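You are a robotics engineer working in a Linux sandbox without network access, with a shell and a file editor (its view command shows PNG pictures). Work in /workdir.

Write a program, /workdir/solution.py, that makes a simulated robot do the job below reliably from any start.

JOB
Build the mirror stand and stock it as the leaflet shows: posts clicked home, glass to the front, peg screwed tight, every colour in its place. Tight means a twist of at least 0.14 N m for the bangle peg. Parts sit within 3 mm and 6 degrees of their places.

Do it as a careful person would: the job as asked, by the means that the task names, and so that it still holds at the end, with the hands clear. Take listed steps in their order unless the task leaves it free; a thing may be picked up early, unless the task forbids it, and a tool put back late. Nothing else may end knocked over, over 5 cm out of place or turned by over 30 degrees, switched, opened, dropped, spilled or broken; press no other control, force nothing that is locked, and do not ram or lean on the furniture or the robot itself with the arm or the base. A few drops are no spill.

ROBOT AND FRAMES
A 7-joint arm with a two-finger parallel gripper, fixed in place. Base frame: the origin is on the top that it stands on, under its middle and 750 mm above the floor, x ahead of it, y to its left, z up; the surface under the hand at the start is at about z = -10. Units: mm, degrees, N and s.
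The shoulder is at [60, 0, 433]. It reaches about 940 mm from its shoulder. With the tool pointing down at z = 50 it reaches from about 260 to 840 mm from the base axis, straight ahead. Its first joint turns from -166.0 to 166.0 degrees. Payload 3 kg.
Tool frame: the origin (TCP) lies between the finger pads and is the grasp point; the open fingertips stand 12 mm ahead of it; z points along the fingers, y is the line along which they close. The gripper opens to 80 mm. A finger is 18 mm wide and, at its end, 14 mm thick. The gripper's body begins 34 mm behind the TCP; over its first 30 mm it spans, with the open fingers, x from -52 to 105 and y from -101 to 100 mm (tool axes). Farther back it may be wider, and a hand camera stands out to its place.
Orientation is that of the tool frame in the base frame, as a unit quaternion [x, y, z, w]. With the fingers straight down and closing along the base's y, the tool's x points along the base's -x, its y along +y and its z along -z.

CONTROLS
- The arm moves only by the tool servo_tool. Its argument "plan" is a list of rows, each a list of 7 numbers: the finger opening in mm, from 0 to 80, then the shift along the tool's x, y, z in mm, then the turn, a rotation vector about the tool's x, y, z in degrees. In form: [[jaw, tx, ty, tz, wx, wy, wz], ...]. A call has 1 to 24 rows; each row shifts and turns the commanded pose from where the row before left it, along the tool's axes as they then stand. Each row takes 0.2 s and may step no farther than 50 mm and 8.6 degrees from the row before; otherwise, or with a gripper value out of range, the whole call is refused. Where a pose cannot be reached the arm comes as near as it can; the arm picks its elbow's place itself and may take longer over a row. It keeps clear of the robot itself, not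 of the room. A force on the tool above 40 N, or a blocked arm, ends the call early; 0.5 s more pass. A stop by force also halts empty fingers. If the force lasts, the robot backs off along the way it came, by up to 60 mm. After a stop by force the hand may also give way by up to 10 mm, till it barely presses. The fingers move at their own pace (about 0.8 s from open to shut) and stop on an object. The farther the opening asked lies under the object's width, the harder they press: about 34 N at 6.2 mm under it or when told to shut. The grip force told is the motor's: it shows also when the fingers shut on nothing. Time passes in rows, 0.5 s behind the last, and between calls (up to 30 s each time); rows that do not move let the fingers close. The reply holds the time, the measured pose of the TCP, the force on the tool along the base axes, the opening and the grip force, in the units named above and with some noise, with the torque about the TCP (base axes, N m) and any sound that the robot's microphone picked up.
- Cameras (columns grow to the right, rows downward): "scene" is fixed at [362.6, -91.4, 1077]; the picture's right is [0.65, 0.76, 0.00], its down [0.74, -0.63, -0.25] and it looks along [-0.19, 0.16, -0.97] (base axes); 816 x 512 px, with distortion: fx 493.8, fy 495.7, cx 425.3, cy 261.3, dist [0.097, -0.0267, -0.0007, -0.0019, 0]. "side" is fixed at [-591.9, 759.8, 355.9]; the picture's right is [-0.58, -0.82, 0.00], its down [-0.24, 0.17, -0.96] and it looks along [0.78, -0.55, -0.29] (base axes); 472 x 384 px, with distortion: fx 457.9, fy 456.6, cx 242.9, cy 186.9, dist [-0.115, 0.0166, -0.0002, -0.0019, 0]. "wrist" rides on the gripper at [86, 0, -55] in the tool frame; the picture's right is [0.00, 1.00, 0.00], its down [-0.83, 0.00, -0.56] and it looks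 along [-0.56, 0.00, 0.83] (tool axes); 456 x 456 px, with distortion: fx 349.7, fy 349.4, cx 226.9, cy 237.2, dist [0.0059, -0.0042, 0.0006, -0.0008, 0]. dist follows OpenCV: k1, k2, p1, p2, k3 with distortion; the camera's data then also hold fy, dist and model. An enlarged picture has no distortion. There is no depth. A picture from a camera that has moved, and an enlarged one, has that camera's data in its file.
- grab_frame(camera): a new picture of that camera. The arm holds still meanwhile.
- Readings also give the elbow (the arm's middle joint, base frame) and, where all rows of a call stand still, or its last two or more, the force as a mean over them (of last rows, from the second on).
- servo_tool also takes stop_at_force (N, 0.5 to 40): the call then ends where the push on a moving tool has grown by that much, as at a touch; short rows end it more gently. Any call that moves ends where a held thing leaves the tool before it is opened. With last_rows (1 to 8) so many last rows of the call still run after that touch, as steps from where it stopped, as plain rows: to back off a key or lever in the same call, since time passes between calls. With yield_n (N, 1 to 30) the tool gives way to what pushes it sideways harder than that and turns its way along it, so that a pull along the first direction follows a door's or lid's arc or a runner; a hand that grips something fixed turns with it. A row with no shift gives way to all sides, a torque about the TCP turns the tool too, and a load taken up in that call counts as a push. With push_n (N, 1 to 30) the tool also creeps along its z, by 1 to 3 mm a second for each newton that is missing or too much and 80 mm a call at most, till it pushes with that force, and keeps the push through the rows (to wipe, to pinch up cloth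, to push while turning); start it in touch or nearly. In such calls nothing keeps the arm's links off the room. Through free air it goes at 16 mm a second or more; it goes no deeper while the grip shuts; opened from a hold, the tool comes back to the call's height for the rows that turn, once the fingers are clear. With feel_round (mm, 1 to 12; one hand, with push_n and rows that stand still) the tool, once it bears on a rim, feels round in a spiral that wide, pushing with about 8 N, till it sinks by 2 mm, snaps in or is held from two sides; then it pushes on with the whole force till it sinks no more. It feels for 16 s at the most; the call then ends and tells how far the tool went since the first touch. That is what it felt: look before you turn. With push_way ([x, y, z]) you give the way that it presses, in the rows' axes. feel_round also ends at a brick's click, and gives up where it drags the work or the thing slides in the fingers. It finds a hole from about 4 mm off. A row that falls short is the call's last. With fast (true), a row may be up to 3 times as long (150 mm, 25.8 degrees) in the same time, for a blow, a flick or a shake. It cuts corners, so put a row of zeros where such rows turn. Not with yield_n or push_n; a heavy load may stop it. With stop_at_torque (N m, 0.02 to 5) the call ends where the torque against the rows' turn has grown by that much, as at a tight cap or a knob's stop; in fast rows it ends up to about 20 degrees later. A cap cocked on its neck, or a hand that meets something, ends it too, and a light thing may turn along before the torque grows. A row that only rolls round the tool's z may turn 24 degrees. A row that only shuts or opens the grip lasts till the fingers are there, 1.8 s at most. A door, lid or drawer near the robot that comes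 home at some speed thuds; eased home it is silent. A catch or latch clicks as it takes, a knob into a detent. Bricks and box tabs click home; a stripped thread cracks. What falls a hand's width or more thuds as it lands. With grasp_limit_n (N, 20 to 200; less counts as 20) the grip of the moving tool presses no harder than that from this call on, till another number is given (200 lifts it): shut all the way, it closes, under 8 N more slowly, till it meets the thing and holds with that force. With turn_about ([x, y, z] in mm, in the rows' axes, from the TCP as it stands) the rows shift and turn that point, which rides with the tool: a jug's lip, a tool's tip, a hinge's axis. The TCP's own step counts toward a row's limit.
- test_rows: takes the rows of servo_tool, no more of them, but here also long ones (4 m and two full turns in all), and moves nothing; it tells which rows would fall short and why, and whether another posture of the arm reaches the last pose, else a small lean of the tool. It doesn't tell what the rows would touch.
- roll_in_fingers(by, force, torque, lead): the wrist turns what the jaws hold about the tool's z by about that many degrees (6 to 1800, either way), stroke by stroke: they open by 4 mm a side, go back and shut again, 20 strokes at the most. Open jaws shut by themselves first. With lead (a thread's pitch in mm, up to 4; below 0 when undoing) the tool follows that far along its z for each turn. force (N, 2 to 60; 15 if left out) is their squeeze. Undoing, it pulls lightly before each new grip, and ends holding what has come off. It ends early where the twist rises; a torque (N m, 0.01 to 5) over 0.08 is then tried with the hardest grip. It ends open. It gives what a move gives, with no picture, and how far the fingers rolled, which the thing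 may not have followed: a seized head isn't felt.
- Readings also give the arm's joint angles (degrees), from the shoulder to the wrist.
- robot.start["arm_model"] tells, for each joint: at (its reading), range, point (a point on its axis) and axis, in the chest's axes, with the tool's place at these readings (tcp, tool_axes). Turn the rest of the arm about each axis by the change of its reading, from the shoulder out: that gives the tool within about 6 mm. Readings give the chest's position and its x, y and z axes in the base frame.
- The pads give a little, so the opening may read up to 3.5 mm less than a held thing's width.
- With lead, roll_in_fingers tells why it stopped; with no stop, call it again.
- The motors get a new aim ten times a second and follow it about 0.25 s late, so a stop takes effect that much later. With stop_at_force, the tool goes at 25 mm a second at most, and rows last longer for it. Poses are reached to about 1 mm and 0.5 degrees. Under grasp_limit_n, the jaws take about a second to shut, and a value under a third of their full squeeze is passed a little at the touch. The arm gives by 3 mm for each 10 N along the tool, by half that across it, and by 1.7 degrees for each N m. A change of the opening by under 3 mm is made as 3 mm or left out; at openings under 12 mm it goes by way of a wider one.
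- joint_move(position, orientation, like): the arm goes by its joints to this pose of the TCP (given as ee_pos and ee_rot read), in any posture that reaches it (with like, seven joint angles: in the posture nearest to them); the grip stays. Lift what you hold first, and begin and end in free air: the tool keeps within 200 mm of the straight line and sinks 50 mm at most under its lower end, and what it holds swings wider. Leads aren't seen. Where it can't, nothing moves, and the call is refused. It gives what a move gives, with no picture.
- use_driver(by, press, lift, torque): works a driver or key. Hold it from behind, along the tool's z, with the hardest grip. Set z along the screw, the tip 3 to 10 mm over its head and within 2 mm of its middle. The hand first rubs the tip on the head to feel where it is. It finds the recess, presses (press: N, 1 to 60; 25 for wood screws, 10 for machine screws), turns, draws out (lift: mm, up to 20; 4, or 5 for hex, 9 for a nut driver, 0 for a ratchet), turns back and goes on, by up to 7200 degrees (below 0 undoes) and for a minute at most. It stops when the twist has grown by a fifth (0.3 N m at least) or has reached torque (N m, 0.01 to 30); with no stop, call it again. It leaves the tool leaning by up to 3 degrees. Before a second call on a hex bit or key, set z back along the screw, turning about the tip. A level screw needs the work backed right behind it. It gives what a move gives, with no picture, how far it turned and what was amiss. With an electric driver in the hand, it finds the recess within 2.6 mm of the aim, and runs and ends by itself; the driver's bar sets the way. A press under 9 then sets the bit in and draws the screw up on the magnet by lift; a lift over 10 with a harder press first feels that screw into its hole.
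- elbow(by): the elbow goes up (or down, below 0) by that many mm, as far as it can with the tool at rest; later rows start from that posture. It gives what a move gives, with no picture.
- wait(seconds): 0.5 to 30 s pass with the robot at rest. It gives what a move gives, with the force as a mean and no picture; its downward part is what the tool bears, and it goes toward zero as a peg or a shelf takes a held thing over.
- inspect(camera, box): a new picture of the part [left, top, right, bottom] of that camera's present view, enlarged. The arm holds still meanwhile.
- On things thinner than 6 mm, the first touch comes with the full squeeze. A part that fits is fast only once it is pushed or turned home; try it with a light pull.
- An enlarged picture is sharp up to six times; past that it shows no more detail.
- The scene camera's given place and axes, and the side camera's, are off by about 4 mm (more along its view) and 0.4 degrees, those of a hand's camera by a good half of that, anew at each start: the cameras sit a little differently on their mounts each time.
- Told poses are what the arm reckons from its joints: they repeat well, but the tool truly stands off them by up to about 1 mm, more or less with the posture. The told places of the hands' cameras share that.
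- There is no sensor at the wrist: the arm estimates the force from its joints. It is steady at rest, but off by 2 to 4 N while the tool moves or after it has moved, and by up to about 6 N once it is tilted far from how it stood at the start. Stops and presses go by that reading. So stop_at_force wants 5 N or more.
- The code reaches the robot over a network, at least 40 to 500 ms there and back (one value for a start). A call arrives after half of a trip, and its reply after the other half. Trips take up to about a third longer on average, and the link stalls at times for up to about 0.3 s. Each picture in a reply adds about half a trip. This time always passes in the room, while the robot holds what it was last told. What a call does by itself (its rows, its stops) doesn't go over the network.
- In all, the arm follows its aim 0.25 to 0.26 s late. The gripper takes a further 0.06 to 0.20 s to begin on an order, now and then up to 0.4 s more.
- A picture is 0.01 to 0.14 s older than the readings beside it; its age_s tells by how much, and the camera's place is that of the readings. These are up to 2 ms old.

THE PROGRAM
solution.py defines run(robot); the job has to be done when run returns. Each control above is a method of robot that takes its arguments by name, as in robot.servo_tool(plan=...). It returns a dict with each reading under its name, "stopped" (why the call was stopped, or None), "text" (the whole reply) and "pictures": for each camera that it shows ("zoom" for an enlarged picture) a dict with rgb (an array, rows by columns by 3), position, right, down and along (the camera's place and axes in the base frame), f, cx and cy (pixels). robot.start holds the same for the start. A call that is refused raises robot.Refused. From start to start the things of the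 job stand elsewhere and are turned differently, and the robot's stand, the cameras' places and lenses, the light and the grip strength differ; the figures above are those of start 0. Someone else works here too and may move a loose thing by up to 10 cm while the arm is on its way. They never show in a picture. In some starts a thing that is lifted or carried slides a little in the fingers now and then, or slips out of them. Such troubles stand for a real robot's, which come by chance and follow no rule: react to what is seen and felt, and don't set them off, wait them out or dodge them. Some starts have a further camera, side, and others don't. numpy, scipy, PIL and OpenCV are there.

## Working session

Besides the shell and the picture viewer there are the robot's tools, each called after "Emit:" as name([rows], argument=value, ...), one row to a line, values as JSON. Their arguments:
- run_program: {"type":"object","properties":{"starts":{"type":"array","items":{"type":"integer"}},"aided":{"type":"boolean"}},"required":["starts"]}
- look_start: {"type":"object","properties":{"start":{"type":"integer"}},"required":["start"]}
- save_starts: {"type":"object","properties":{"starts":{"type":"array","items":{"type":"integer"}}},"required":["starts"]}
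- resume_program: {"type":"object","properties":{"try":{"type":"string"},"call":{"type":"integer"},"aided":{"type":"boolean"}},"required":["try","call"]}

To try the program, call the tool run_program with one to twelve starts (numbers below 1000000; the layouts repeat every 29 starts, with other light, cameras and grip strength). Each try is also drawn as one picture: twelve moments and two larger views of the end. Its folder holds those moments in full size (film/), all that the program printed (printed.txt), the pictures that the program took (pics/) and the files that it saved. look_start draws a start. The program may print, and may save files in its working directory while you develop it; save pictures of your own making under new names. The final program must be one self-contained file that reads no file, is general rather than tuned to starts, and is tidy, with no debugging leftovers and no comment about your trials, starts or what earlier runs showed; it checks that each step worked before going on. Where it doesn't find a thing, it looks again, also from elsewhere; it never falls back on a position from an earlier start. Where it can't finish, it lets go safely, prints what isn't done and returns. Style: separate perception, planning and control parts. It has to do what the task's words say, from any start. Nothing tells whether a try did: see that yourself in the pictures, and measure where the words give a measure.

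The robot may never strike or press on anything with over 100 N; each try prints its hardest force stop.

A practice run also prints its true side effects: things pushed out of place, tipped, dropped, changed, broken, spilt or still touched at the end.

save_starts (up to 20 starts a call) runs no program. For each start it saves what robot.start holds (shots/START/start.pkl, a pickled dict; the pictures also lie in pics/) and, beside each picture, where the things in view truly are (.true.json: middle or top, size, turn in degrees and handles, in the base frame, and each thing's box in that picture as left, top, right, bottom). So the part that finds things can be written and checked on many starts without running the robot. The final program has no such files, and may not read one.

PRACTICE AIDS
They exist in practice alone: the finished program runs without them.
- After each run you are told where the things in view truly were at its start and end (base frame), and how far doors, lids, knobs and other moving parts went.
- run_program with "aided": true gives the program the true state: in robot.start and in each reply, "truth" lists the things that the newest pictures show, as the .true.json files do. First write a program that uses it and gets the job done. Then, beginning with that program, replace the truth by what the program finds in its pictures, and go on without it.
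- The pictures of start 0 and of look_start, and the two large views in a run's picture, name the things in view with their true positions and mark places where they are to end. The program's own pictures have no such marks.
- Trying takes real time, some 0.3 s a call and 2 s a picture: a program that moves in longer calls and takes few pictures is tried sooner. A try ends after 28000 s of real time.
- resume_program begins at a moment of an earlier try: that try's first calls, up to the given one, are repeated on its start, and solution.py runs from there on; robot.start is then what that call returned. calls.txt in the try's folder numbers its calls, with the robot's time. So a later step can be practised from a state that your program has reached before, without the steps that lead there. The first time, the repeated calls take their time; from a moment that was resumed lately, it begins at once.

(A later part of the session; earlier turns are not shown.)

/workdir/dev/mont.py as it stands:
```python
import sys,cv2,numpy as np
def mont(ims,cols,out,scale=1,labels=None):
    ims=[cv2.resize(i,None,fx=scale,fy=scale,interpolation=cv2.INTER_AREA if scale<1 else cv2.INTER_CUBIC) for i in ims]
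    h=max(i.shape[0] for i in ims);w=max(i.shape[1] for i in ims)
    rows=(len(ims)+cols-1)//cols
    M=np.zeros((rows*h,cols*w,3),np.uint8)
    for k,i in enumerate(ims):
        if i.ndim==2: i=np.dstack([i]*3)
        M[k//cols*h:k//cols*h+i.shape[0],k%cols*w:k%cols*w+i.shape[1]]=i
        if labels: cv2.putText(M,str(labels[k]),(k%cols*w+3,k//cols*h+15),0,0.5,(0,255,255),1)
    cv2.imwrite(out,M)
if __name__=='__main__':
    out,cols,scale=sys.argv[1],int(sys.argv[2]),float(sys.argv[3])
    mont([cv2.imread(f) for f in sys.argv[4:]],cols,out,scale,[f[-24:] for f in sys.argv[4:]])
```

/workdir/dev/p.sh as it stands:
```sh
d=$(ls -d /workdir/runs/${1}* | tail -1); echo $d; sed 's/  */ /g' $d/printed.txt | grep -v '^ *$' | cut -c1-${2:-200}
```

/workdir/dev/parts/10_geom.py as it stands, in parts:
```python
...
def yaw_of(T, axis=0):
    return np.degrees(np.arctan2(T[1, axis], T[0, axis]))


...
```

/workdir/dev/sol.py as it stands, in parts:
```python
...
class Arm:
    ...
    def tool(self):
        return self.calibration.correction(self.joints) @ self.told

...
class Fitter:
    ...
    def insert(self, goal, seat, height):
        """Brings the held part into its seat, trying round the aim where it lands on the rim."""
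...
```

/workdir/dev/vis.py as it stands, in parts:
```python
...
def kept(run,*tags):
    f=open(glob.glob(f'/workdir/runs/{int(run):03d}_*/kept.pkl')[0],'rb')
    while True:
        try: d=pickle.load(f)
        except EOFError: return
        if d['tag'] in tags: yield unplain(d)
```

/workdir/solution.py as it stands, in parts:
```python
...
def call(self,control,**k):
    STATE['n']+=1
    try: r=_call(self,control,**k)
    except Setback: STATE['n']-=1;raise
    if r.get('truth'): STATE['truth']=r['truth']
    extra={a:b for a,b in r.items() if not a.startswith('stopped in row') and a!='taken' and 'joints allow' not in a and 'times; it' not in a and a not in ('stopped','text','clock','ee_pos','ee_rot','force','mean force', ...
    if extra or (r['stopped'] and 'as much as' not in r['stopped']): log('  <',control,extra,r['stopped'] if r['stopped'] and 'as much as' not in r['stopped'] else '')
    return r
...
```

```bash
cd /workdir && sh dev/p.sh 018 130 | grep -v MARK | head -190
```

```text
/workdir/runs/018_start16
[87] == mirror 0.07 1.08 lean 0.0 [ 15. -0. 105.] h 0.0 [ 49.28 25.47 0. 146.24 0. 8.29 -40.72] [ 2.22 15.3 3.44 166.51 27.02 -2. 
[89] check mirror 0.85 1.0 [-1.14 1.51 0.14] [-0.06 0.05 0.65]
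[91] at grasp False [-0.48 -0.43 0.3 ] [0.2 0.03 0.18]
[92] grip 6.0 6 40.5 [-3.01 -1.57 2.27]
[95] board 0.79 [ 0.57 -0.72 0. ] 0.08
[96] held 0.82 [ 0.29 -0.17 0.13] [-0.07 0.11 -0.23]
[98] above [ -0.02 0.08 129.8 ] [-0.3 0.01 -0.26] [-2.5 -0.4 -1.3]
[99] enter False [ -0.23 0.27 120.47] [-3.9 -0.7 0.6]
[100] down True [-0.38 0.85 28.64] [-4.2 -3.1 -2. ]
[101] pressed [ 0.01 1.56 20.01] [-4. -3.6 0.1] 
[104] board 0.76 [0.4 1.43 0. ] 0.15
[105] check mirror 0.74 0.74 [-0.83 -0.14 0.39] [-0.5 0.18 -0.04]
[105] placed mirror True 0.85 0.53
[105] == top rail 0.33 0.44 lean 14.0 [-25.73 0. 8.91] h 0.0 [ 71.26 39.33 1.36 140.29 -20.39 14.65 -177.2 ] [ -18.13 7.26 17.16 1
[108] check top rail 0.87 1.0 [-1.75 1.09 -0.31] [ 0.21 -0.01 0.69]
[110] at grasp False [0.86 0.35 1.69] [-0.09 -0.15 0.16]
[111] grip 22.0 22 40.8 [-3.25 -0.65 0.98]
[116] board 0.82 [-0.41 0.22 0. ] 0.09
[117] held 0.83 [-0.11 -0.13 -0.24] [-0.08 -0.07 -0.29]
[119] above [ 0.2 -0.23 14.42] [-0.41 0.18 -0.16] [-2.8 0.4 1.2]
[120] enter False [ 0.5 -0.8 4.06] [-3.8 -0.6 1.2]
[121] down False [ 0.32 -0.56 0.46] [-3.3 -0.6 1.8]
[122] pressed [ 0.37 -0.64 0.36] [-2.5 -1.2 0.7] 
[125] board 0.84 [0.11 0.15 0. ] -0.07
[126] check top rail 0.8 1.0 [ 0.51 -0.29 0.04] [ 0.01 0.51 -0.08]
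[126] placed top rail True 0.64 0.52
[126] == bangle peg 0.08 2.2 lean 0.0 [ 0. 0. 33.] h 0.0 [ 55.97 37.1 0. 157.04 0. -14.14 -34.03] [-10.38 37.19 -21.73 164.84 -33.
[129] check bangle peg 0.83 1.0 [-1.34 1.82 -0.07] [-0.01 0.01 -0.21]
[131] at grasp False [0.51 0.3 0.14] [-0.19 0.1 -0.03]
[132] grip 40.0 39 40.9 [-3.21 -1.47 1.51]
[137] board 0.84 [ 0.52 -1.13 0. ] -0.21
[138] held 0.89 [ 0.77 -0.15 0.38] [0.06 0.3 0.01]
[140] above [ 0.05 0.39 15.51] [-0.04 0.27 -0.01] [-3.5 0.1 1.6]
[141] enter False [0.25 0.09 5.78] [-3.8 -2. 1.9]
[142] down True [-0.15 -0.07 3.07] [-3.7 -2.8 -5.6]
[142] range -90.0 5.0
[144] < servo_tool {'stops so far': '1, the hardest at 46 N'} stopped in row 1: the force on the tool passed its limit at 46 N (th
[144] stroke 5.19 0.26 0.14 [-0.14 -0.78 -0.59]
[145] < servo_tool {'stops so far': '1, the hardest at 46 N'} 
[146] < servo_tool {'stops so far': '1, the hardest at 46 N'} 
[147] < servo_tool {'stops so far': '1, the hardest at 46 N'} 
[148] < servo_tool {'stops so far': '1, the hardest at 46 N'} 
[148] stroke 100.27 0.26 -0.03 [ 0.09 -1.39 -1.34]
[149] < servo_tool {'stops so far': '1, the hardest at 46 N'} 
[150] < servo_tool {'stops so far': '1, the hardest at 46 N'} 
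[151] < servo_tool {'stops so far': '1, the hardest at 46 N'} 
[152] < servo_tool {'stops so far': '1, the hardest at 46 N'} 
[152] stroke 195.74 0.2 -0.08 [ 1.44 -0.3 -0.5 ]
[153] < servo_tool {'stops so far': '1, the hardest at 46 N'} 
[154] < servo_tool {'stops so far': '1, the hardest at 46 N'} 
[155] < servo_tool {'stops so far': '1, the hardest at 46 N'} 
[156] < servo_tool {'stops so far': '1, the hardest at 46 N'} 
[156] stroke 291.07 0.02 -0.12 [ 0.71 -0.39 -0.42]
[157] < servo_tool {'stops so far': '1, the hardest at 46 N'} 
[158] < servo_tool {'stops so far': '1, the hardest at 46 N'} 
[159] < servo_tool {'stops so far': '2, the hardest at 49 N'} stopped in row 12: the force on the tool passed its limit at 49 N (t
[160] < servo_tool {'stops so far': '3, the hardest at 49 N'} stopped in row 1: the force on the tool passed its limit at 45 N (th
[161] < servo_tool {'stops so far': '3, the hardest at 49 N'} 
[161] stroke 385.35 -0.01 -0.08 [ 0.39 -1.47 -1.85]
[162] < servo_tool {'stops so far': '3, the hardest at 49 N'} 
[163] < servo_tool {'stops so far': '3, the hardest at 49 N'} 
[164] < servo_tool {'stops so far': '3, the hardest at 49 N'} 
[165] < servo_tool {'stops so far': '3, the hardest at 49 N'} 
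[165] stroke 480.57 0.22 0.04 [ 0.74 -0.67 -1.62]
[166] < servo_tool {'stops so far': '3, the hardest at 49 N'} 
[167] < servo_tool {'stops so far': '3, the hardest at 49 N'} 
[168] < servo_tool {'stops so far': '3, the hardest at 49 N'} 
[169] < servo_tool {'stops so far': '3, the hardest at 49 N'} 
[169] stroke 576.07 0.14 -0.01 [ 0.88 -0.45 -1.81]
[170] < servo_tool {'stops so far': '3, the hardest at 49 N'} 
[171] < servo_tool {'stops so far': '3, the hardest at 49 N'} 
[172] < servo_tool {'stops so far': '3, the hardest at 49 N'} 
[173] < servo_tool {'stops so far': '3, the hardest at 49 N'} 
[173] stroke 671.43 0.1 0.01 [ 1.8 1.04 -1.48]
[174] < servo_tool {'stops so far': '3, the hardest at 49 N'} 
[175] < servo_tool {'stops so far': '3, the hardest at 49 N'} 
[176] < servo_tool {'stops so far': '3, the hardest at 49 N'} 
[177] < servo_tool {'stops so far': '3, the hardest at 49 N'} 
[177] stroke 766.9 0.16 -0.05 [ 1.28 1.13 -1.38]
[178] < servo_tool {'stops so far': '3, the hardest at 49 N'} 
[179] < servo_tool {'stops so far': '3, the hardest at 49 N'} 
[180] < servo_tool {'stops so far': '4, the hardest at 49 N'} stopped in row 11: the force on the tool passed its limit at 45 N (t
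[181] < servo_tool {'stops so far': '4, the hardest at 49 N'} 
[182] < servo_tool {'stops so far': '4, the hardest at 49 N'} 
[182] stroke 840.84 0.2 -0.01 [ 1.32 -0.5 -2.15]
[183] < servo_tool {'stops so far': '4, the hardest at 49 N'} 
[184] < servo_tool {'stops so far': '4, the hardest at 49 N'} 
[185] < servo_tool {'stops so far': '4, the hardest at 49 N'} 
[186] < servo_tool {'stops so far': '4, the hardest at 49 N'} 
[186] stroke 936.17 0.16 0.0 [ 0.63 0.56 -2.99]
[187] < servo_tool {'stops so far': '4, the hardest at 49 N'} 
[188] < servo_tool {'stops so far': '4, the hardest at 49 N'} 
[189] < servo_tool {'stops so far': '4, the hardest at 49 N'} 
[190] < servo_tool {'stops so far': '4, the hardest at 49 N'} 
[190] stroke 1031.74 0.24 -0.06 [ 0.94 0.26 -3.28]
[191] < servo_tool {'stops so far': '4, the hardest at 49 N'} 
[192] < servo_tool {'stops so far': '4, the hardest at 49 N'} 
[193] < servo_tool {'stops so far': '4, the hardest at 49 N'} stopped in row 7: the torque grew by the amount asked; the commanded
[194] < servo_tool {'stops so far': '4, the hardest at 49 N'} 
[195] < servo_tool {'stops so far': '4, the hardest at 49 N'} 
[195] stroke 1083.63 0.36 0.34 [-0.86 -0.16 -3.79]
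[196] < servo_tool {'stops so far': '4, the hardest at 49 N'} 
[197] < servo_tool {'stops so far': '4, the hardest at 49 N'} 
[198] board 0.71 [0.87 0.74 0. ] -0.31
[199] check bangle peg 0.95 1.0 [-0.57 -0.69 0.08] [ 0.54 -0.38 0.16]
[199] placed bangle peg True 1.19 0.66
[199] == lipstick rack 0.59 1.23 lean 0.0 [ 0. 0. 25.] h 2.0 [-67.82 39.82 11.71 154.75 28.48 -15.82 90.67] [ 66.11 44.03 -28.29 1
[200] < servo_tool {'stops so far': '4, the hardest at 49 N'} 
[201] < servo_tool {'stops so far': '4, the hardest at 49 N'} 
[202] check lipstick rack 0.78 0.96 [ 1.59 1.3 -0.18] [-0.09 0.08 0.68]
[203] < servo_tool {'stops so far': '4, the hardest at 49 N'} 
[204] < servo_tool {'stops so far': '4, the hardest at 49 N'} 
[204] at grasp False [1.17 1.47 0.02] [ 0.11 -0.13 -0.37]
[205] < servo_tool {'stops so far': '4, the hardest at 49 N'} 
[205] grip 12.4 13.4 41.3 [-2.21 0.09 0.54]
[206] < servo_tool {'stops so far': '4, the hardest at 49 N'} 
[207] < servo_tool {'stops so far': '4, the hardest at 49 N'} 
[208] < servo_tool {'stops so far': '4, the hardest at 49 N'} 
[209] < servo_tool {'stops so far': '4, the hardest at 49 N'} 
[210] < servo_tool {'stops so far': '4, the hardest at 49 N'} 
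[211] board 0.78 [-0.63 0.21 0. ] 0.0
[212] held 0.85 [ 0.09 -0.15 0.45] [ 0.02 0.5 -0.11]
[213] < servo_tool {'stops so far': '4, the hardest at 49 N'} 
[214] < servo_tool {'stops so far': '4, the hardest at 49 N'} 
[214] above [-0.65 0.19 15.85] [-0.08 0.09 0.51] [-3.4 0.6 1.9]
[215] < servo_tool {'stops so far': '4, the hardest at 49 N'} 
[215] enter True [-0.6 -1.1 10.63] [-2.6 -0.4 1.3]
[216] < servo_tool {'stops so far': '4, the hardest at 49 N'} 
[217] < servo_tool {'stops so far': '4, the hardest at 49 N'} 
[218] < servo_tool {'stops so far': '4, the hardest at 49 N'} 
[218] above [-1.16 -0.21 16.66] [0.03 0.09 0.4 ] [-3.8 0.4 0.8]
[219] < servo_tool {'stops so far': '4, the hardest at 49 N'} 
[219] enter True [-1.3 -0.3 12.74] [-3.3 0.2 1.9]
[220] < servo_tool {'stops so far': '4, the hardest at 49 N'} 
[221] < servo_tool {'stops so far': '4, the hardest at 49 N'} 
[222] < servo_tool {'stops so far': '4, the hardest at 49 N'} 
[222] above [-0.96 -0.12 16.05] [-0.2 0.09 0.29] [-4. -1.5 2.2]
[223] < servo_tool {'stops so far': '4, the hardest at 49 N'} 
[223] enter True [-1.22 -1.01 10.63] [-1.1 -2.3 2.5]
[224] < servo_tool {'stops so far': '4, the hardest at 49 N'} 
[225] < servo_tool {'stops so far': '4, the hardest at 49 N'} 
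[226] < servo_tool {'stops so far': '4, the hardest at 49 N'} 
[226] above [-1.28 -0. 16.05] [ 0.26 -0.01 0.29] [-2.8 0.2 2.1]
[227] < servo_tool {'stops so far': '4, the hardest at 49 N'} 
[227] enter False [-0.27 -0.18 6.61] [ 2.3 -1.3 0.6]
[228] < servo_tool {'stops so far': '4, the hardest at 49 N'} 
[228] down False [-0.11 -0.27 3. ] [ 1.7 -2.5 1.8]
[229] < servo_tool {'stops so far': '4, the hardest at 49 N'} 
[230] < servo_tool {'stops so far': '4, the hardest at 49 N'} 
[231] board 0.58 [ 0.39 -2.07 0. ] 0.15
[232] check lipstick rack 0.75 0.83 [-0.71 1.03 1.27] [ 0.13 -1.99 -0.1 ]
[232] placed lipstick rack True 2.0 2.0
[232] == brush holder 0.62 1.37 lean 7.0 [-0. -0.37 46.98] h 0.0 [-79.51 37.82 11.01 142.3 0. -1.55 -73.89] [ 23.02 31.62 2.86 165
[233] < servo_tool {'stops so far': '4, the hardest at 49 N'} 
[234] < servo_tool {'stops so far': '4, the hardest at 49 N'} 
[235] < joint_move {'stops so far': '4, the hardest at 49 N'} 
[236] check brush holder 0.87 1.0 [1.74 1.34 0.59] [ 0.05 -0.12 0.47]
[237] < servo_tool {'stops so far': '4, the hardest at 49 N'} 
[238] < servo_tool {'stops so far': '4, the hardest at 49 N'} 
[238] at grasp False [-0.36 0.41 0.33] [-0.17 -0.02 -0.03]
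[239] < servo_tool {'stops so far': '4, the hardest at 49 N'} 
[239] grip 35.3 36 40.5 [-1.92 0.17 1.05]
[240] < servo_tool {'stops so far': '4, the hardest at 49 N'} 
[241] < servo_tool {'stops so far': '4, the hardest at 49 N'} 
[242] < servo_tool {'stops so far': '4, the hardest at 49 N'} 
[243] < joint_move {'stops so far': '4, the hardest at 49 N'} 
[244] < servo_tool {'stops so far': '4, the hardest at 49 N'} 
[245] < servo_tool {'stops so far': '4, the hardest at 49 N'} 
[246] board 0.73 [-2.65 1.1 0. ] -0.24
[247] held 0.81 [-0.45 -0.14 1.05] [ 0.01 -0.07 0.05]
[248] < servo_tool {'stops so far': '4, the hardest at 49 N'} 
[249] < servo_tool {'stops so far': '4, the hardest at 49 N'} 
[249] above [-0.76 -1.46 16.86] [-0.18 0.27 0.04] [-3.5 -0.2 1.9]
[250] < servo_tool {'stops so far': '4, the hardest at 49 N'} 
[250] enter False [-0.62 -0.97 7.65] [0. 0.8 3. ]
[251] < servo_tool {'stops so far': '4, the hardest at 49 N'} 
[251] down False [-0.54 -0.92 1.14] [ 1.6 -0.1 1.6]
[252] < servo_tool {'stops so far': '4, the hardest at 49 N'} 
[253] < servo_tool {'stops so far': '4, the hardest at 49 N'} 
[254] board 0.66 [0.53 0.24 0. ] 0.04
[255] check brush holder 0.84 0.91 [ 0.51 -0.26 1.2 ] [0.29 0.17 0.1 ]
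[255] placed brush holder True 1.38 0.35
[255] == red lipstick 1.37 0.79 lean 0.0 [ 0. 0. 65.] h 0.0 [-56.24 32.48 0. 145.3 0. 2.22 -48.24] [ 62.26 30.11 -19.16 157.78 124
[256] < servo_tool {'stops so far': '4, the hardest at 49 N'} 
[257] < servo_tool {'stops so far': '4, the hardest at 49 N'} 
[258] < servo_tool {'stops so far': '4, the hardest at 49 N'} 
[259] check red lipstick 0.76 1.0 [ 3.13 1.14 -0.16] [0.03 0.18 0.08]
Setback: the red lipstick has shifted
[259] == red lipstick 0.07 0.79 lean 0.0 [ 0. 0. 65.] h 0.0 [-55.46 32.55 -0.24 145.06 0. 2.52 -47.75] [ 62.26 30.11 -19.16 157.78
```

```bash
cd /workdir && sed -i "s/and a!='taken' and/and a not in ('taken','stops so far') and/" dev/dev.py && sh dev/p.sh 018 200 | grep -v MARK | grep -v "N'} *$" | awk '/== red lipstick/{f=1} f' | cut -c1-175 | head -70; sh dev/p.sh 018 260 | grep -E "== (bangle peg|lipstick rack|brush holder)"; ls runs/018_start16 runs/018_start16/film | head -30; sed -n 143,146p runs/018_start16/calls.txt | cut -c1-200
```

```text
[255] == red lipstick 1.37 0.79 lean 0.0 [ 0. 0. 65.] h 0.0 [-56.24 32.48 0. 145.3 0. 2.22 -48.24] [ 62.26 30.11 -19.16 157.78 124.12 11.47 -82.17]
[259] check red lipstick 0.76 1.0 [ 3.13 1.14 -0.16] [0.03 0.18 0.08]
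Setback: the red lipstick has shifted
[259] == red lipstick 0.07 0.79 lean 0.0 [ 0. 0. 65.] h 0.0 [-55.46 32.55 -0.24 145.06 0. 2.52 -47.75] [ 62.26 30.11 -19.16 157.78 124.12 11.47 -82.17]
[261] check red lipstick 0.77 1.0 [-0.65 0.18 -0.14] [ 0.06 0.12 -0.06]
[263] at grasp False [-0.53 -1.17 -1.27] [-0.18 0.27 -0.14]
[264] grip 18.3 19 41.0 [-2.87 0.29 0.87]
[269] board 0.75 [ 1.65 -0.4 -0. ] 0.0
[270] held 0.8 [-0.42 -0. 0.1 ] [-0.19 0.32 -0.02]
[272] above [-1.8 -0.68 29.15] [-0.02 0.37 0.52] [-2.8 -0.1 0.4]
[273] enter False [-1.27 -0.7 19.1 ] [-3.4 0.5 1.4]
[275] down False [-1.32 -1.11 1.32] [-1.1 0.9 -0.5]
[278] board 0.7 [-0.07 0.58 0. ] 0.02
[279] check red lipstick 0.79 0.77 [ 0.37 -0.2 -1.53] [0.55 0.53 0.73]
[279] placed red lipstick True 1.77 1.05
[279] == pink lipstick 0.22 2.72 lean 0.0 [ 0. 0. 71.] h 16.0 [-55.45 29.57 0. 152.23 0. -1.8 40.55] [ 38.21 23.51 -6.67 158.73 128.26 3.38 -99.28]
[282] check pink lipstick 0.76 1.0 [ 2.06 1.04 -0.06] [ 0.12 -0.1 0.03]
[284] at grasp False [-0.56 -0.14 -0.48] [ 0.09 0.28 -0.19]
[285] grip 18.0 19 41.2 [-3.43 -1.19 1.38]
[289] board 0.72 [-0.11 -1.13 0. ] 0.07
[290] held 0.76 [ 0.03 -0.05 -0.08] [-0.13 0.2 -0.02]
[292] above [-1.73 -0.7 29.53] [0.03 0.31 0.2 ] [-2.8 -0.9 0.9]
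[293] enter False [-1.19 -0.5 19.98] [-1.6 0.9 1.1]
[294] down False [-1.1 -0.7 17.67] [-2.1 0.7 1.2]
[297] board 0.76 [-0.01 0.86 0. ] -0.04
[298] check pink lipstick 0.83 0.8 [ 0.12 -0.22 2.8 ] [ 0.65 -1.98 0.48]
[298] placed pink lipstick False 3.06 2.14
[298] == purple lipstick 0.07 0.89 lean 0.0 [ 0. 0. 65.] h 0.0 [ -53.56 42.44 0. 120.17 0. 17.39 -166.56] [ 40.73 30.41 -21.3 158.97 125.39 13.04 -107.05]
[302] check purple lipstick 0.75 1.0 [3.02 2.99 0.01] [-0.15 0.14 0.28]
Setback: the purple lipstick has shifted
[302] == purple lipstick 0.08 0.89 lean 0.0 [ 0. 0. 65.] h 0.0 [-52.75 42.38 -0.3 120.33 0. 17.26 -76.25] [ 40.73 30.41 -21.3 158.97 125.39 13.04 -107.05]
[304] check purple lipstick 0.72 1.0 [ 0.05 -0.38 -0.12] [ 0.17 0.11 -0.74]
[306] at grasp False [-0.16 -1.37 -0.57] [ 0.1 0.1 -0.1]
[307] grip 18.7 19 41.3 [-2.39 -1.35 2.32]
Setback: joint_move was refused: it found no way there; nothing moved
ENDED holding
open: ['pink lipstick', 'orange lipstick', 'purple lipstick', 'teal nail polish', 'yellow nail polish', 'bangle', 'black powder brush', 'white blusher brush'] 504 s
[126] == bangle peg 0.08 2.2 lean 0.0 [ 0. 0. 33.] h 0.0 [ 55.97 37.1 0. 157.04 0. -14.14 -34.03] [-10.38 37.19 -21.73 164.84 -33.86 -23.68 14.96]
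[199] == lipstick rack 0.59 1.23 lean 0.0 [ 0. 0. 25.] h 2.0 [-67.82 39.82 11.71 154.75 28.48 -15.82 90.67] [ 66.11 44.03 -28.29 155.68 128.46 24.87 -89.34]
[232] == brush holder 0.62 1.37 lean 7.0 [-0. -0.37 46.98] h 0.0 [-79.51 37.82 11.01 142.3 0. -1.55 -73.89] [ 23.02 31.62 2.86 165.28 -6.36 -10.46 -151.52]
runs/018_start16:
board.npy
calls.txt
film
film.png
kept.pkl
pics
printed.txt
solution.py

runs/018_start16/film:
00_93s.png
01_111s.png
02_133s.png
03_158s.png
04_188s.png
05_224s.png
06_267s.png
07_315s.png
08_369s.png
09_440s.png
10_522s.png
11_593s.png
143 265.2 s servo_tool
144 266.9 s servo_tool
145 269.8 s servo_tool
146 271.4 s servo_tool
```

View /workdir/runs/018_start16/film.png

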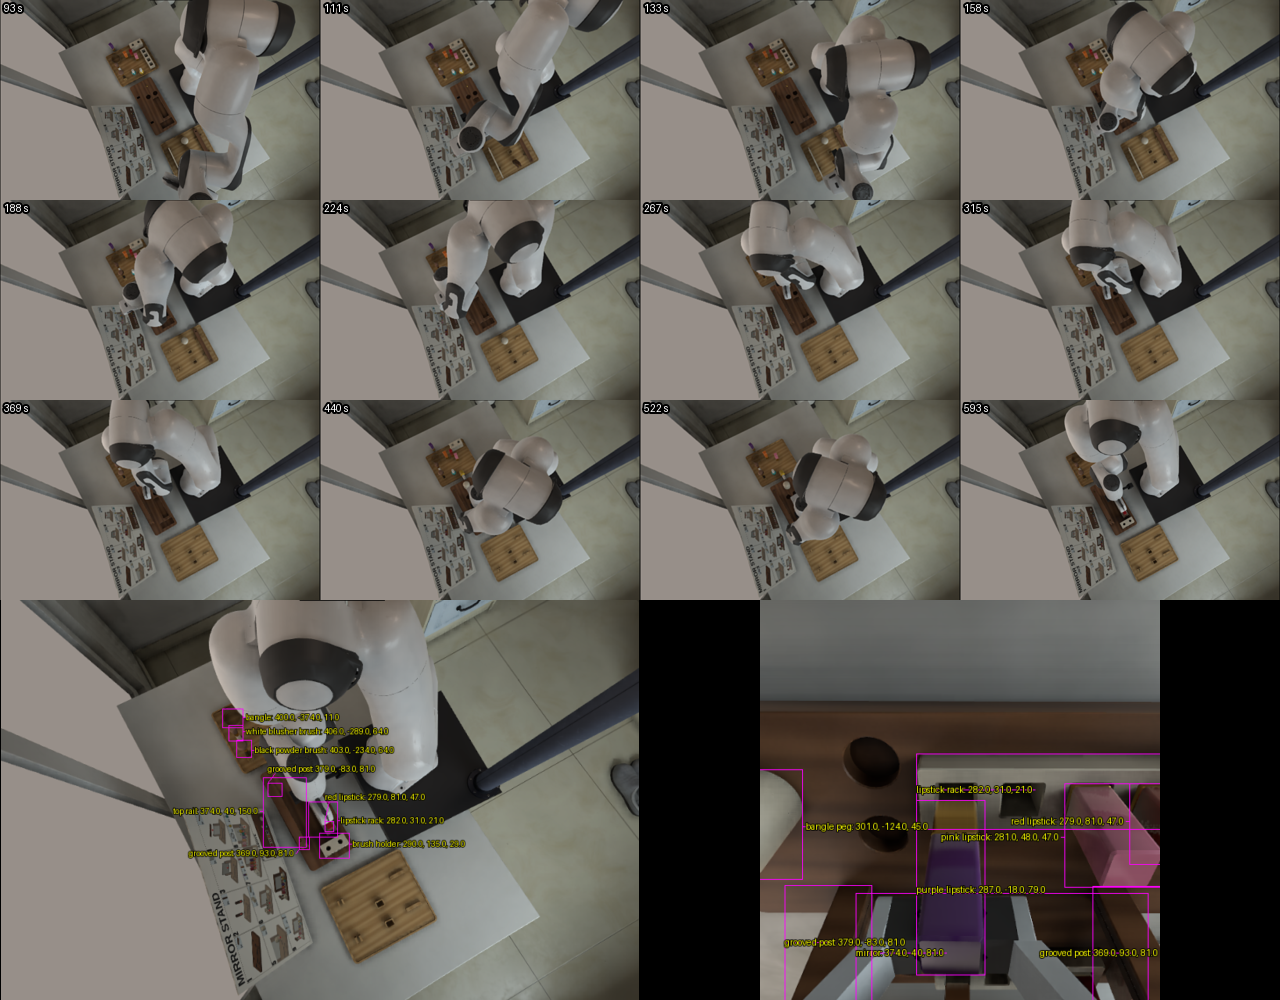

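```bash
cd /workdir && cat > /tmp/a.py <<'E'
import sys;sys.path.insert(0,'/workdir/dev')
from vis import *
for d in kept(18,'check','held','seat','mark'):
    t=[(t['centre'],t['tilt']) for t in d['truth'] if 'yellow' in t['name']]
    if t and 120<d['n']<240: print(d['tag'],d['n'],t)
    if d['n'] in(138,198) and d['tag']!='mark': v=d['view'];print(v.joints,v.tool[:3,3],yaw_of(v.tool))
    if d['tag']=='check' and d['n'] in (232,255,279,298,105,126,199): print(d['name'],d['T0'][:3,3],d['T'][:3,3],[(t['centre'],t['foot_top_z'],t['tilt']) for t in d['truth'] if t['name'] in (d['name'],'mirror base')])
E
python3 /tmp/a.py; python3 dev/mont.py /tmp/a.png 2 1 runs/018_start16/film/0[5678]*
```

```text
mirror [374.08   7.84  17.74] [373.25   7.7   18.13] [([374.0, 4.0, 81.0], [19.0, 143.0], 0)]
seat 125 [([292.0, -224.0, 36.0], 0)]
check 126 [([292.0, -224.0, 36.0], 0)]
top rail [373.78   8.23 143.74] [374.29   7.94 143.78] [([374.0, 6.0, 150.0], [144.0, 156.0], 0)]
mark 126 [([292.0, -224.0, 36.0], 0)]
check 129 [([292.0, -224.0, 36.0], 0)]
seat 137 [([293.0, -198.0, 22.0], 80)]
held 138 [([293.0, -198.0, 22.0], 80)]
[-11.6  30.1 -21.8 167.8 -33.8 -19.4  12.8] [ 301.87 -119.65   75.49] 169.25918476002468
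seat 198 [([293.0, -198.0, 22.0], 80)]
[-16.5  18.2 -20.2 171.5 -35.5 -10.6 -26.4] [ 300.59 -123.61  112.21] -153.80148821225626
check 199 [([293.0, -198.0, 22.0], 80)]
bangle peg [ 302.07 -121.79   19.24] [ 301.5  -122.48   19.32] [([301.0, -124.0, 45.0], [19.0, 71.0], 0)]
mark 199 [([293.0, -198.0, 22.0], 80)]
check 202 [([293.0, -198.0, 22.0], 80)]
seat 211 [([293.0, -198.0, 22.0], 80)]
held 212 [([293.0, -198.0, 22.0], 80)]
seat 231 [([293.0, -198.0, 22.0], 80)]
check 232 [([293.0, -198.0, 22.0], 80)]
lipstick rack [283.28  32.49   5.74] [282.58  33.52   7.01] [([282.0, 32.0, 21.0], [7.0, 35.0], 0)]
mark 232 [([293.0, -198.0, 22.0], 80)]
check 236 [([293.0, -198.0, 22.0], 80)]
brush holder [288.78 137.51   5.74] [289.3  137.25   6.94] [([290.0, 135.0, 29.0], [7.0, 52.0], 0)]
red lipstick [280.19  83.56   9.74] [280.56  83.36   8.21] [([279.0, 81.0, 47.0], [11.0, 83.0], 0)]
pink lipstick [281.82  50.32   9.74] [281.94  50.09  12.55] [([281.0, 48.0, 47.0], [11.0, 83.0], 0)]
```

View /tmp/a.png

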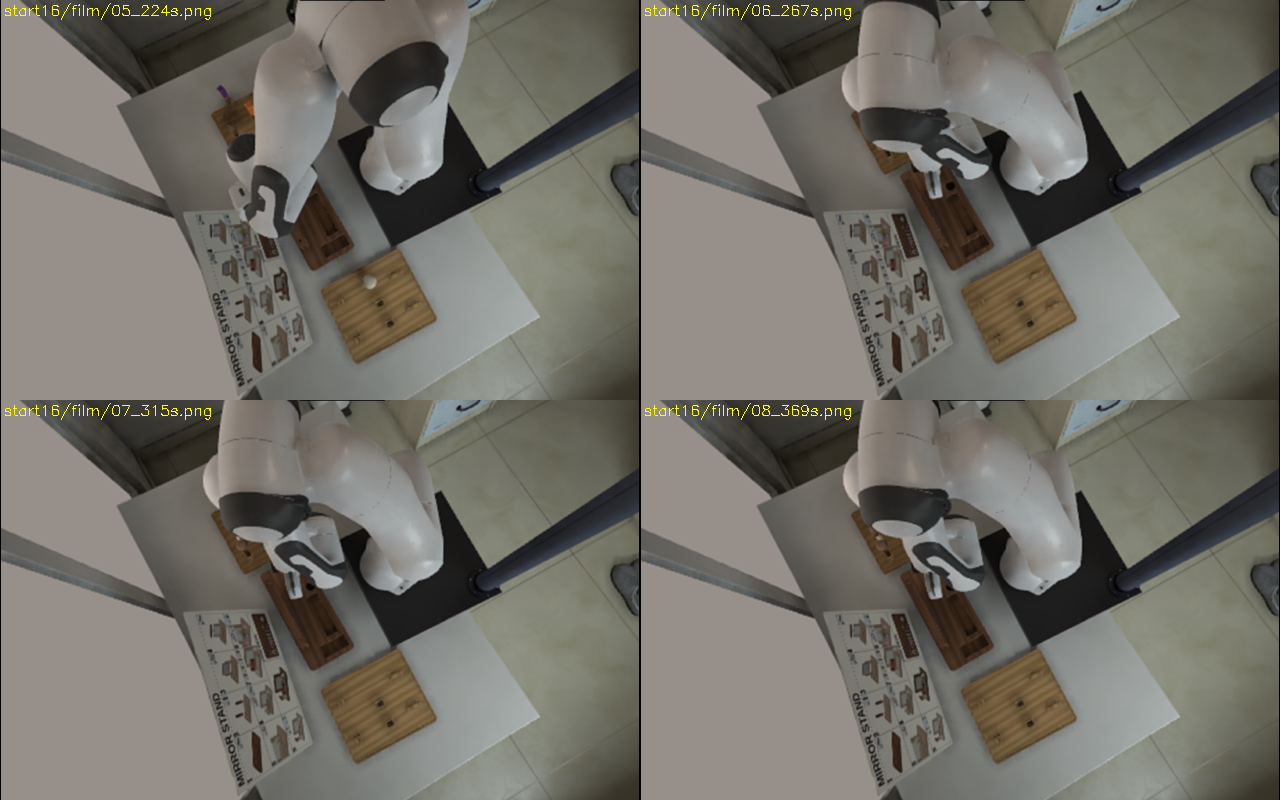

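```bash
cd /workdir && sed -n 132,138p runs/018_start16/calls.txt; grep -c joint_move runs/018_start16/calls.txt
cat > solution.py <<'E'
import numpy as np
def run(robot):
    def go(jaw,rows,**k): return robot.servo_tool(plan=[[jaw,0,0,z,0,0,a] for z,a in rows],**k)
    def tr():
        t=robot.grab_frame(camera='side')['truth']+robot.grab_frame(camera='scene')['truth']
        print([(x['name'][-4:],x['centre']) for x in t if 'post' in x['name'] or 'rail' in x['name']])
    def yaw(r):
        x,y,z,w=r['ee_rot'];return round(np.degrees(np.arctan2(2*(x*y+z*w),1-2*(y*y+z*z))),1)
    tr();go(52,[(0,0)]*2)
    for k in range(3):
        go(52,[(0,-7.9)]*6);r=go(52,[(0,7.9)]*6);print('fast',yaw(r),r['force'],r['stopped'],r['joint angles'])
    for k in range(9):
        r=go(52,[(0,1)]*2);print(2*k+2,yaw(r),r['force'],r['torque'],r['stopped'])
        if k%2: tr()
    print(' '*2600)
E
```

```text
132 242.8 s servo_tool
133 243.8 s servo_tool
134 248.1 s servo_tool
135 253.1 s servo_tool
136 258.5 s joint_move
137 258.6 s inspect
138 258.9 s inspect
15
```

Emit:
resume_program(try="018_start16", call=142, aided=true)

```text
start 16: the program ran to its end; ended at 287 s after 26 calls; force stops 0; side effects: none; picture: runs/019_start16/film.png
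truly, at the start (base frame, mm): mirror middle [344.0, 345.0, 65.0], turned -90.0 degrees; top rail middle [159.0, 343.0, 17.0], turned -90.0 degrees; bangle middle [400.0, -374.0, 11.0], turned -87.0 degrees; lipstick rack middle [218.0, -289.0, 17.0], turned -87.0 degrees; brush holder middle [247.0, -398.0, 25.0], turned -87.0 degrees; red lipstick middle [296.0, -353.0, 39.0], turned -98.0 degrees; pink lipstick middle [279.0, -318.0, 39.0], turned 174.0 degrees; orange lipstick middle [334.0, -358.0, 39.0], turned -87.0 degrees; purple lipstick middle [390.0, -447.0, 33.0], turned 113.0 degrees; teal nail polish middle [338.0, -238.0, 36.0], turned -87.0 degrees; yellow nail polish middle [292.0, -224.0, 36.0], turned -75.0 degrees; black powder brush middle [403.0, -234.0, 64.0], turned -87.0 degrees; white blusher brush middle [406.0, -289.0, 64.0], turned -87.0 degrees; grooved post middle [244.0, 404.0, 77.0], turned -90.0 degrees; grooved post middle [244.0, 344.0, 77.0], turned -90.0 degrees; bangle peg middle [245.0, 274.0, 29.0], turned 90.0 degrees
truly, at the end (base frame, mm): mirror middle [374.0, 5.0, 81.0], turned -87.0 degrees; top rail middle [374.0, 6.0, 150.0], turned 93.0 degrees; lipstick rack middle [218.0, -289.0, 17.0], turned -87.0 degrees; red lipstick middle [296.0, -353.0, 39.0], turned -98.0 degrees; pink lipstick middle [279.0, -318.0, 39.0], turned 174.0 degrees; teal nail polish middle [338.0, -238.0, 36.0], turned -87.0 degrees; yellow nail polish middle [293.0, -198.0, 22.0], turned -40.0 degrees; black powder brush middle [403.0, -234.0, 64.0], turned -87.0 degrees; grooved post middle [369.0, 93.0, 81.0], turned -87.0 degrees; grooved post middle [379.0, -83.0, 81.0], turned -87.0 degrees; bangle peg middle [301.0, -124.0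, 49.0], turned -10.0 degrees; mirror base middle [319.0, 2.0, 14.0], turned -87.0 degrees; make-up tray middle [317.0, -314.0, 15.0], turned -87.0 degrees; mirror leaflet middle [544.0, 137.0, 130.0], turned -95.0 degrees
```

```bash
cd /workdir && sh dev/p.sh 019 200
```

```text
/workdir/runs/019_start16
[('rail', [374.0, 6.0, 150.0]), ('post', [369.0, 93.0, 81.0]), ('post', [379.0, -83.0, 81.0]), ('rail', [374.0, 6.0, 150.0]), ('post', [368.0, 93.0, 81.0]), ('post', [379.0, -83.0, 81.0])]
fast 168.2 [-2.2, -1.6, 0.2] None [-12.5, 35.6, -19.9, 165.7, -30.6, -22.8, 11.5]
fast 168.4 [-3.7, 0.2, 1.2] None [-12.1, 35.8, -20.5, 165.6, -31.4, -22.9, 12.1]
fast 168.3 [-3.9, 0.3, 0.6] None [-12.9, 35.5, -19.4, 165.8, -29.8, -22.7, 10.7]
2 166.4 [-3.2, -0.4, 1.5] [0.02, -0.19, 0.23] None
4 164.7 [-4.4, 0.0, 1.9] [-0.05, -0.26, 0.23] None
[('rail', [374.0, 6.0, 150.0]), ('post', [369.0, 93.0, 81.0]), ('post', [379.0, -83.0, 81.0]), ('rail', [374.0, 6.0, 150.0]), ('post', [369.0, 93.0, 81.0]), ('post', [379.0, -83.0, 81.0])]
6 162.8 [-3.5, 0.0, 2.2] [-0.06, -0.15, 0.24] None
8 160.7 [-4.6, 0.5, 2.7] [-0.1, -0.24, 0.22] None
[('rail', [374.0, 6.0, 150.0]), ('post', [369.0, 93.0, 81.0]), ('post', [379.0, -83.0, 81.0]), ('rail', [374.0, 6.0, 150.0]), ('post', [369.0, 93.0, 81.0]), ('post', [379.0, -83.0, 81.0])]
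10 158.5 [-3.3, 1.1, 0.9] [-0.14, -0.21, 0.24] None
12 156.6 [-2.2, 0.6, 2.3] [-0.06, -0.12, 0.26] None
[('rail', [374.0, 6.0, 150.0]), ('post', [369.0, 93.0, 81.0]), ('post', [379.0, -83.0, 81.0]), ('rail', [374.0, 6.0, 150.0]), ('post', [369.0, 93.0, 81.0]), ('post', [379.0, -83.0, 81.0])]
14 154.4 [-3.5, 0.5, 1.5] [-0.12, -0.24, 0.28] None
16 152.6 [-3.1, -0.3, 2.3] [0.06, -0.21, 0.34] None
[('rail', [374.0, 6.0, 150.0]), ('post', [369.0, 93.0, 81.0]), ('post', [379.0, -83.0, 81.0]), ('rail', [374.0, 6.0, 150.0]), ('post', [369.0, 93.0, 81.0]), ('post', [379.0, -83.0, 81.0])]
18 150.8 [-4.1, -0.6, 1.5] [-0.01, -0.37, 0.26] None
```

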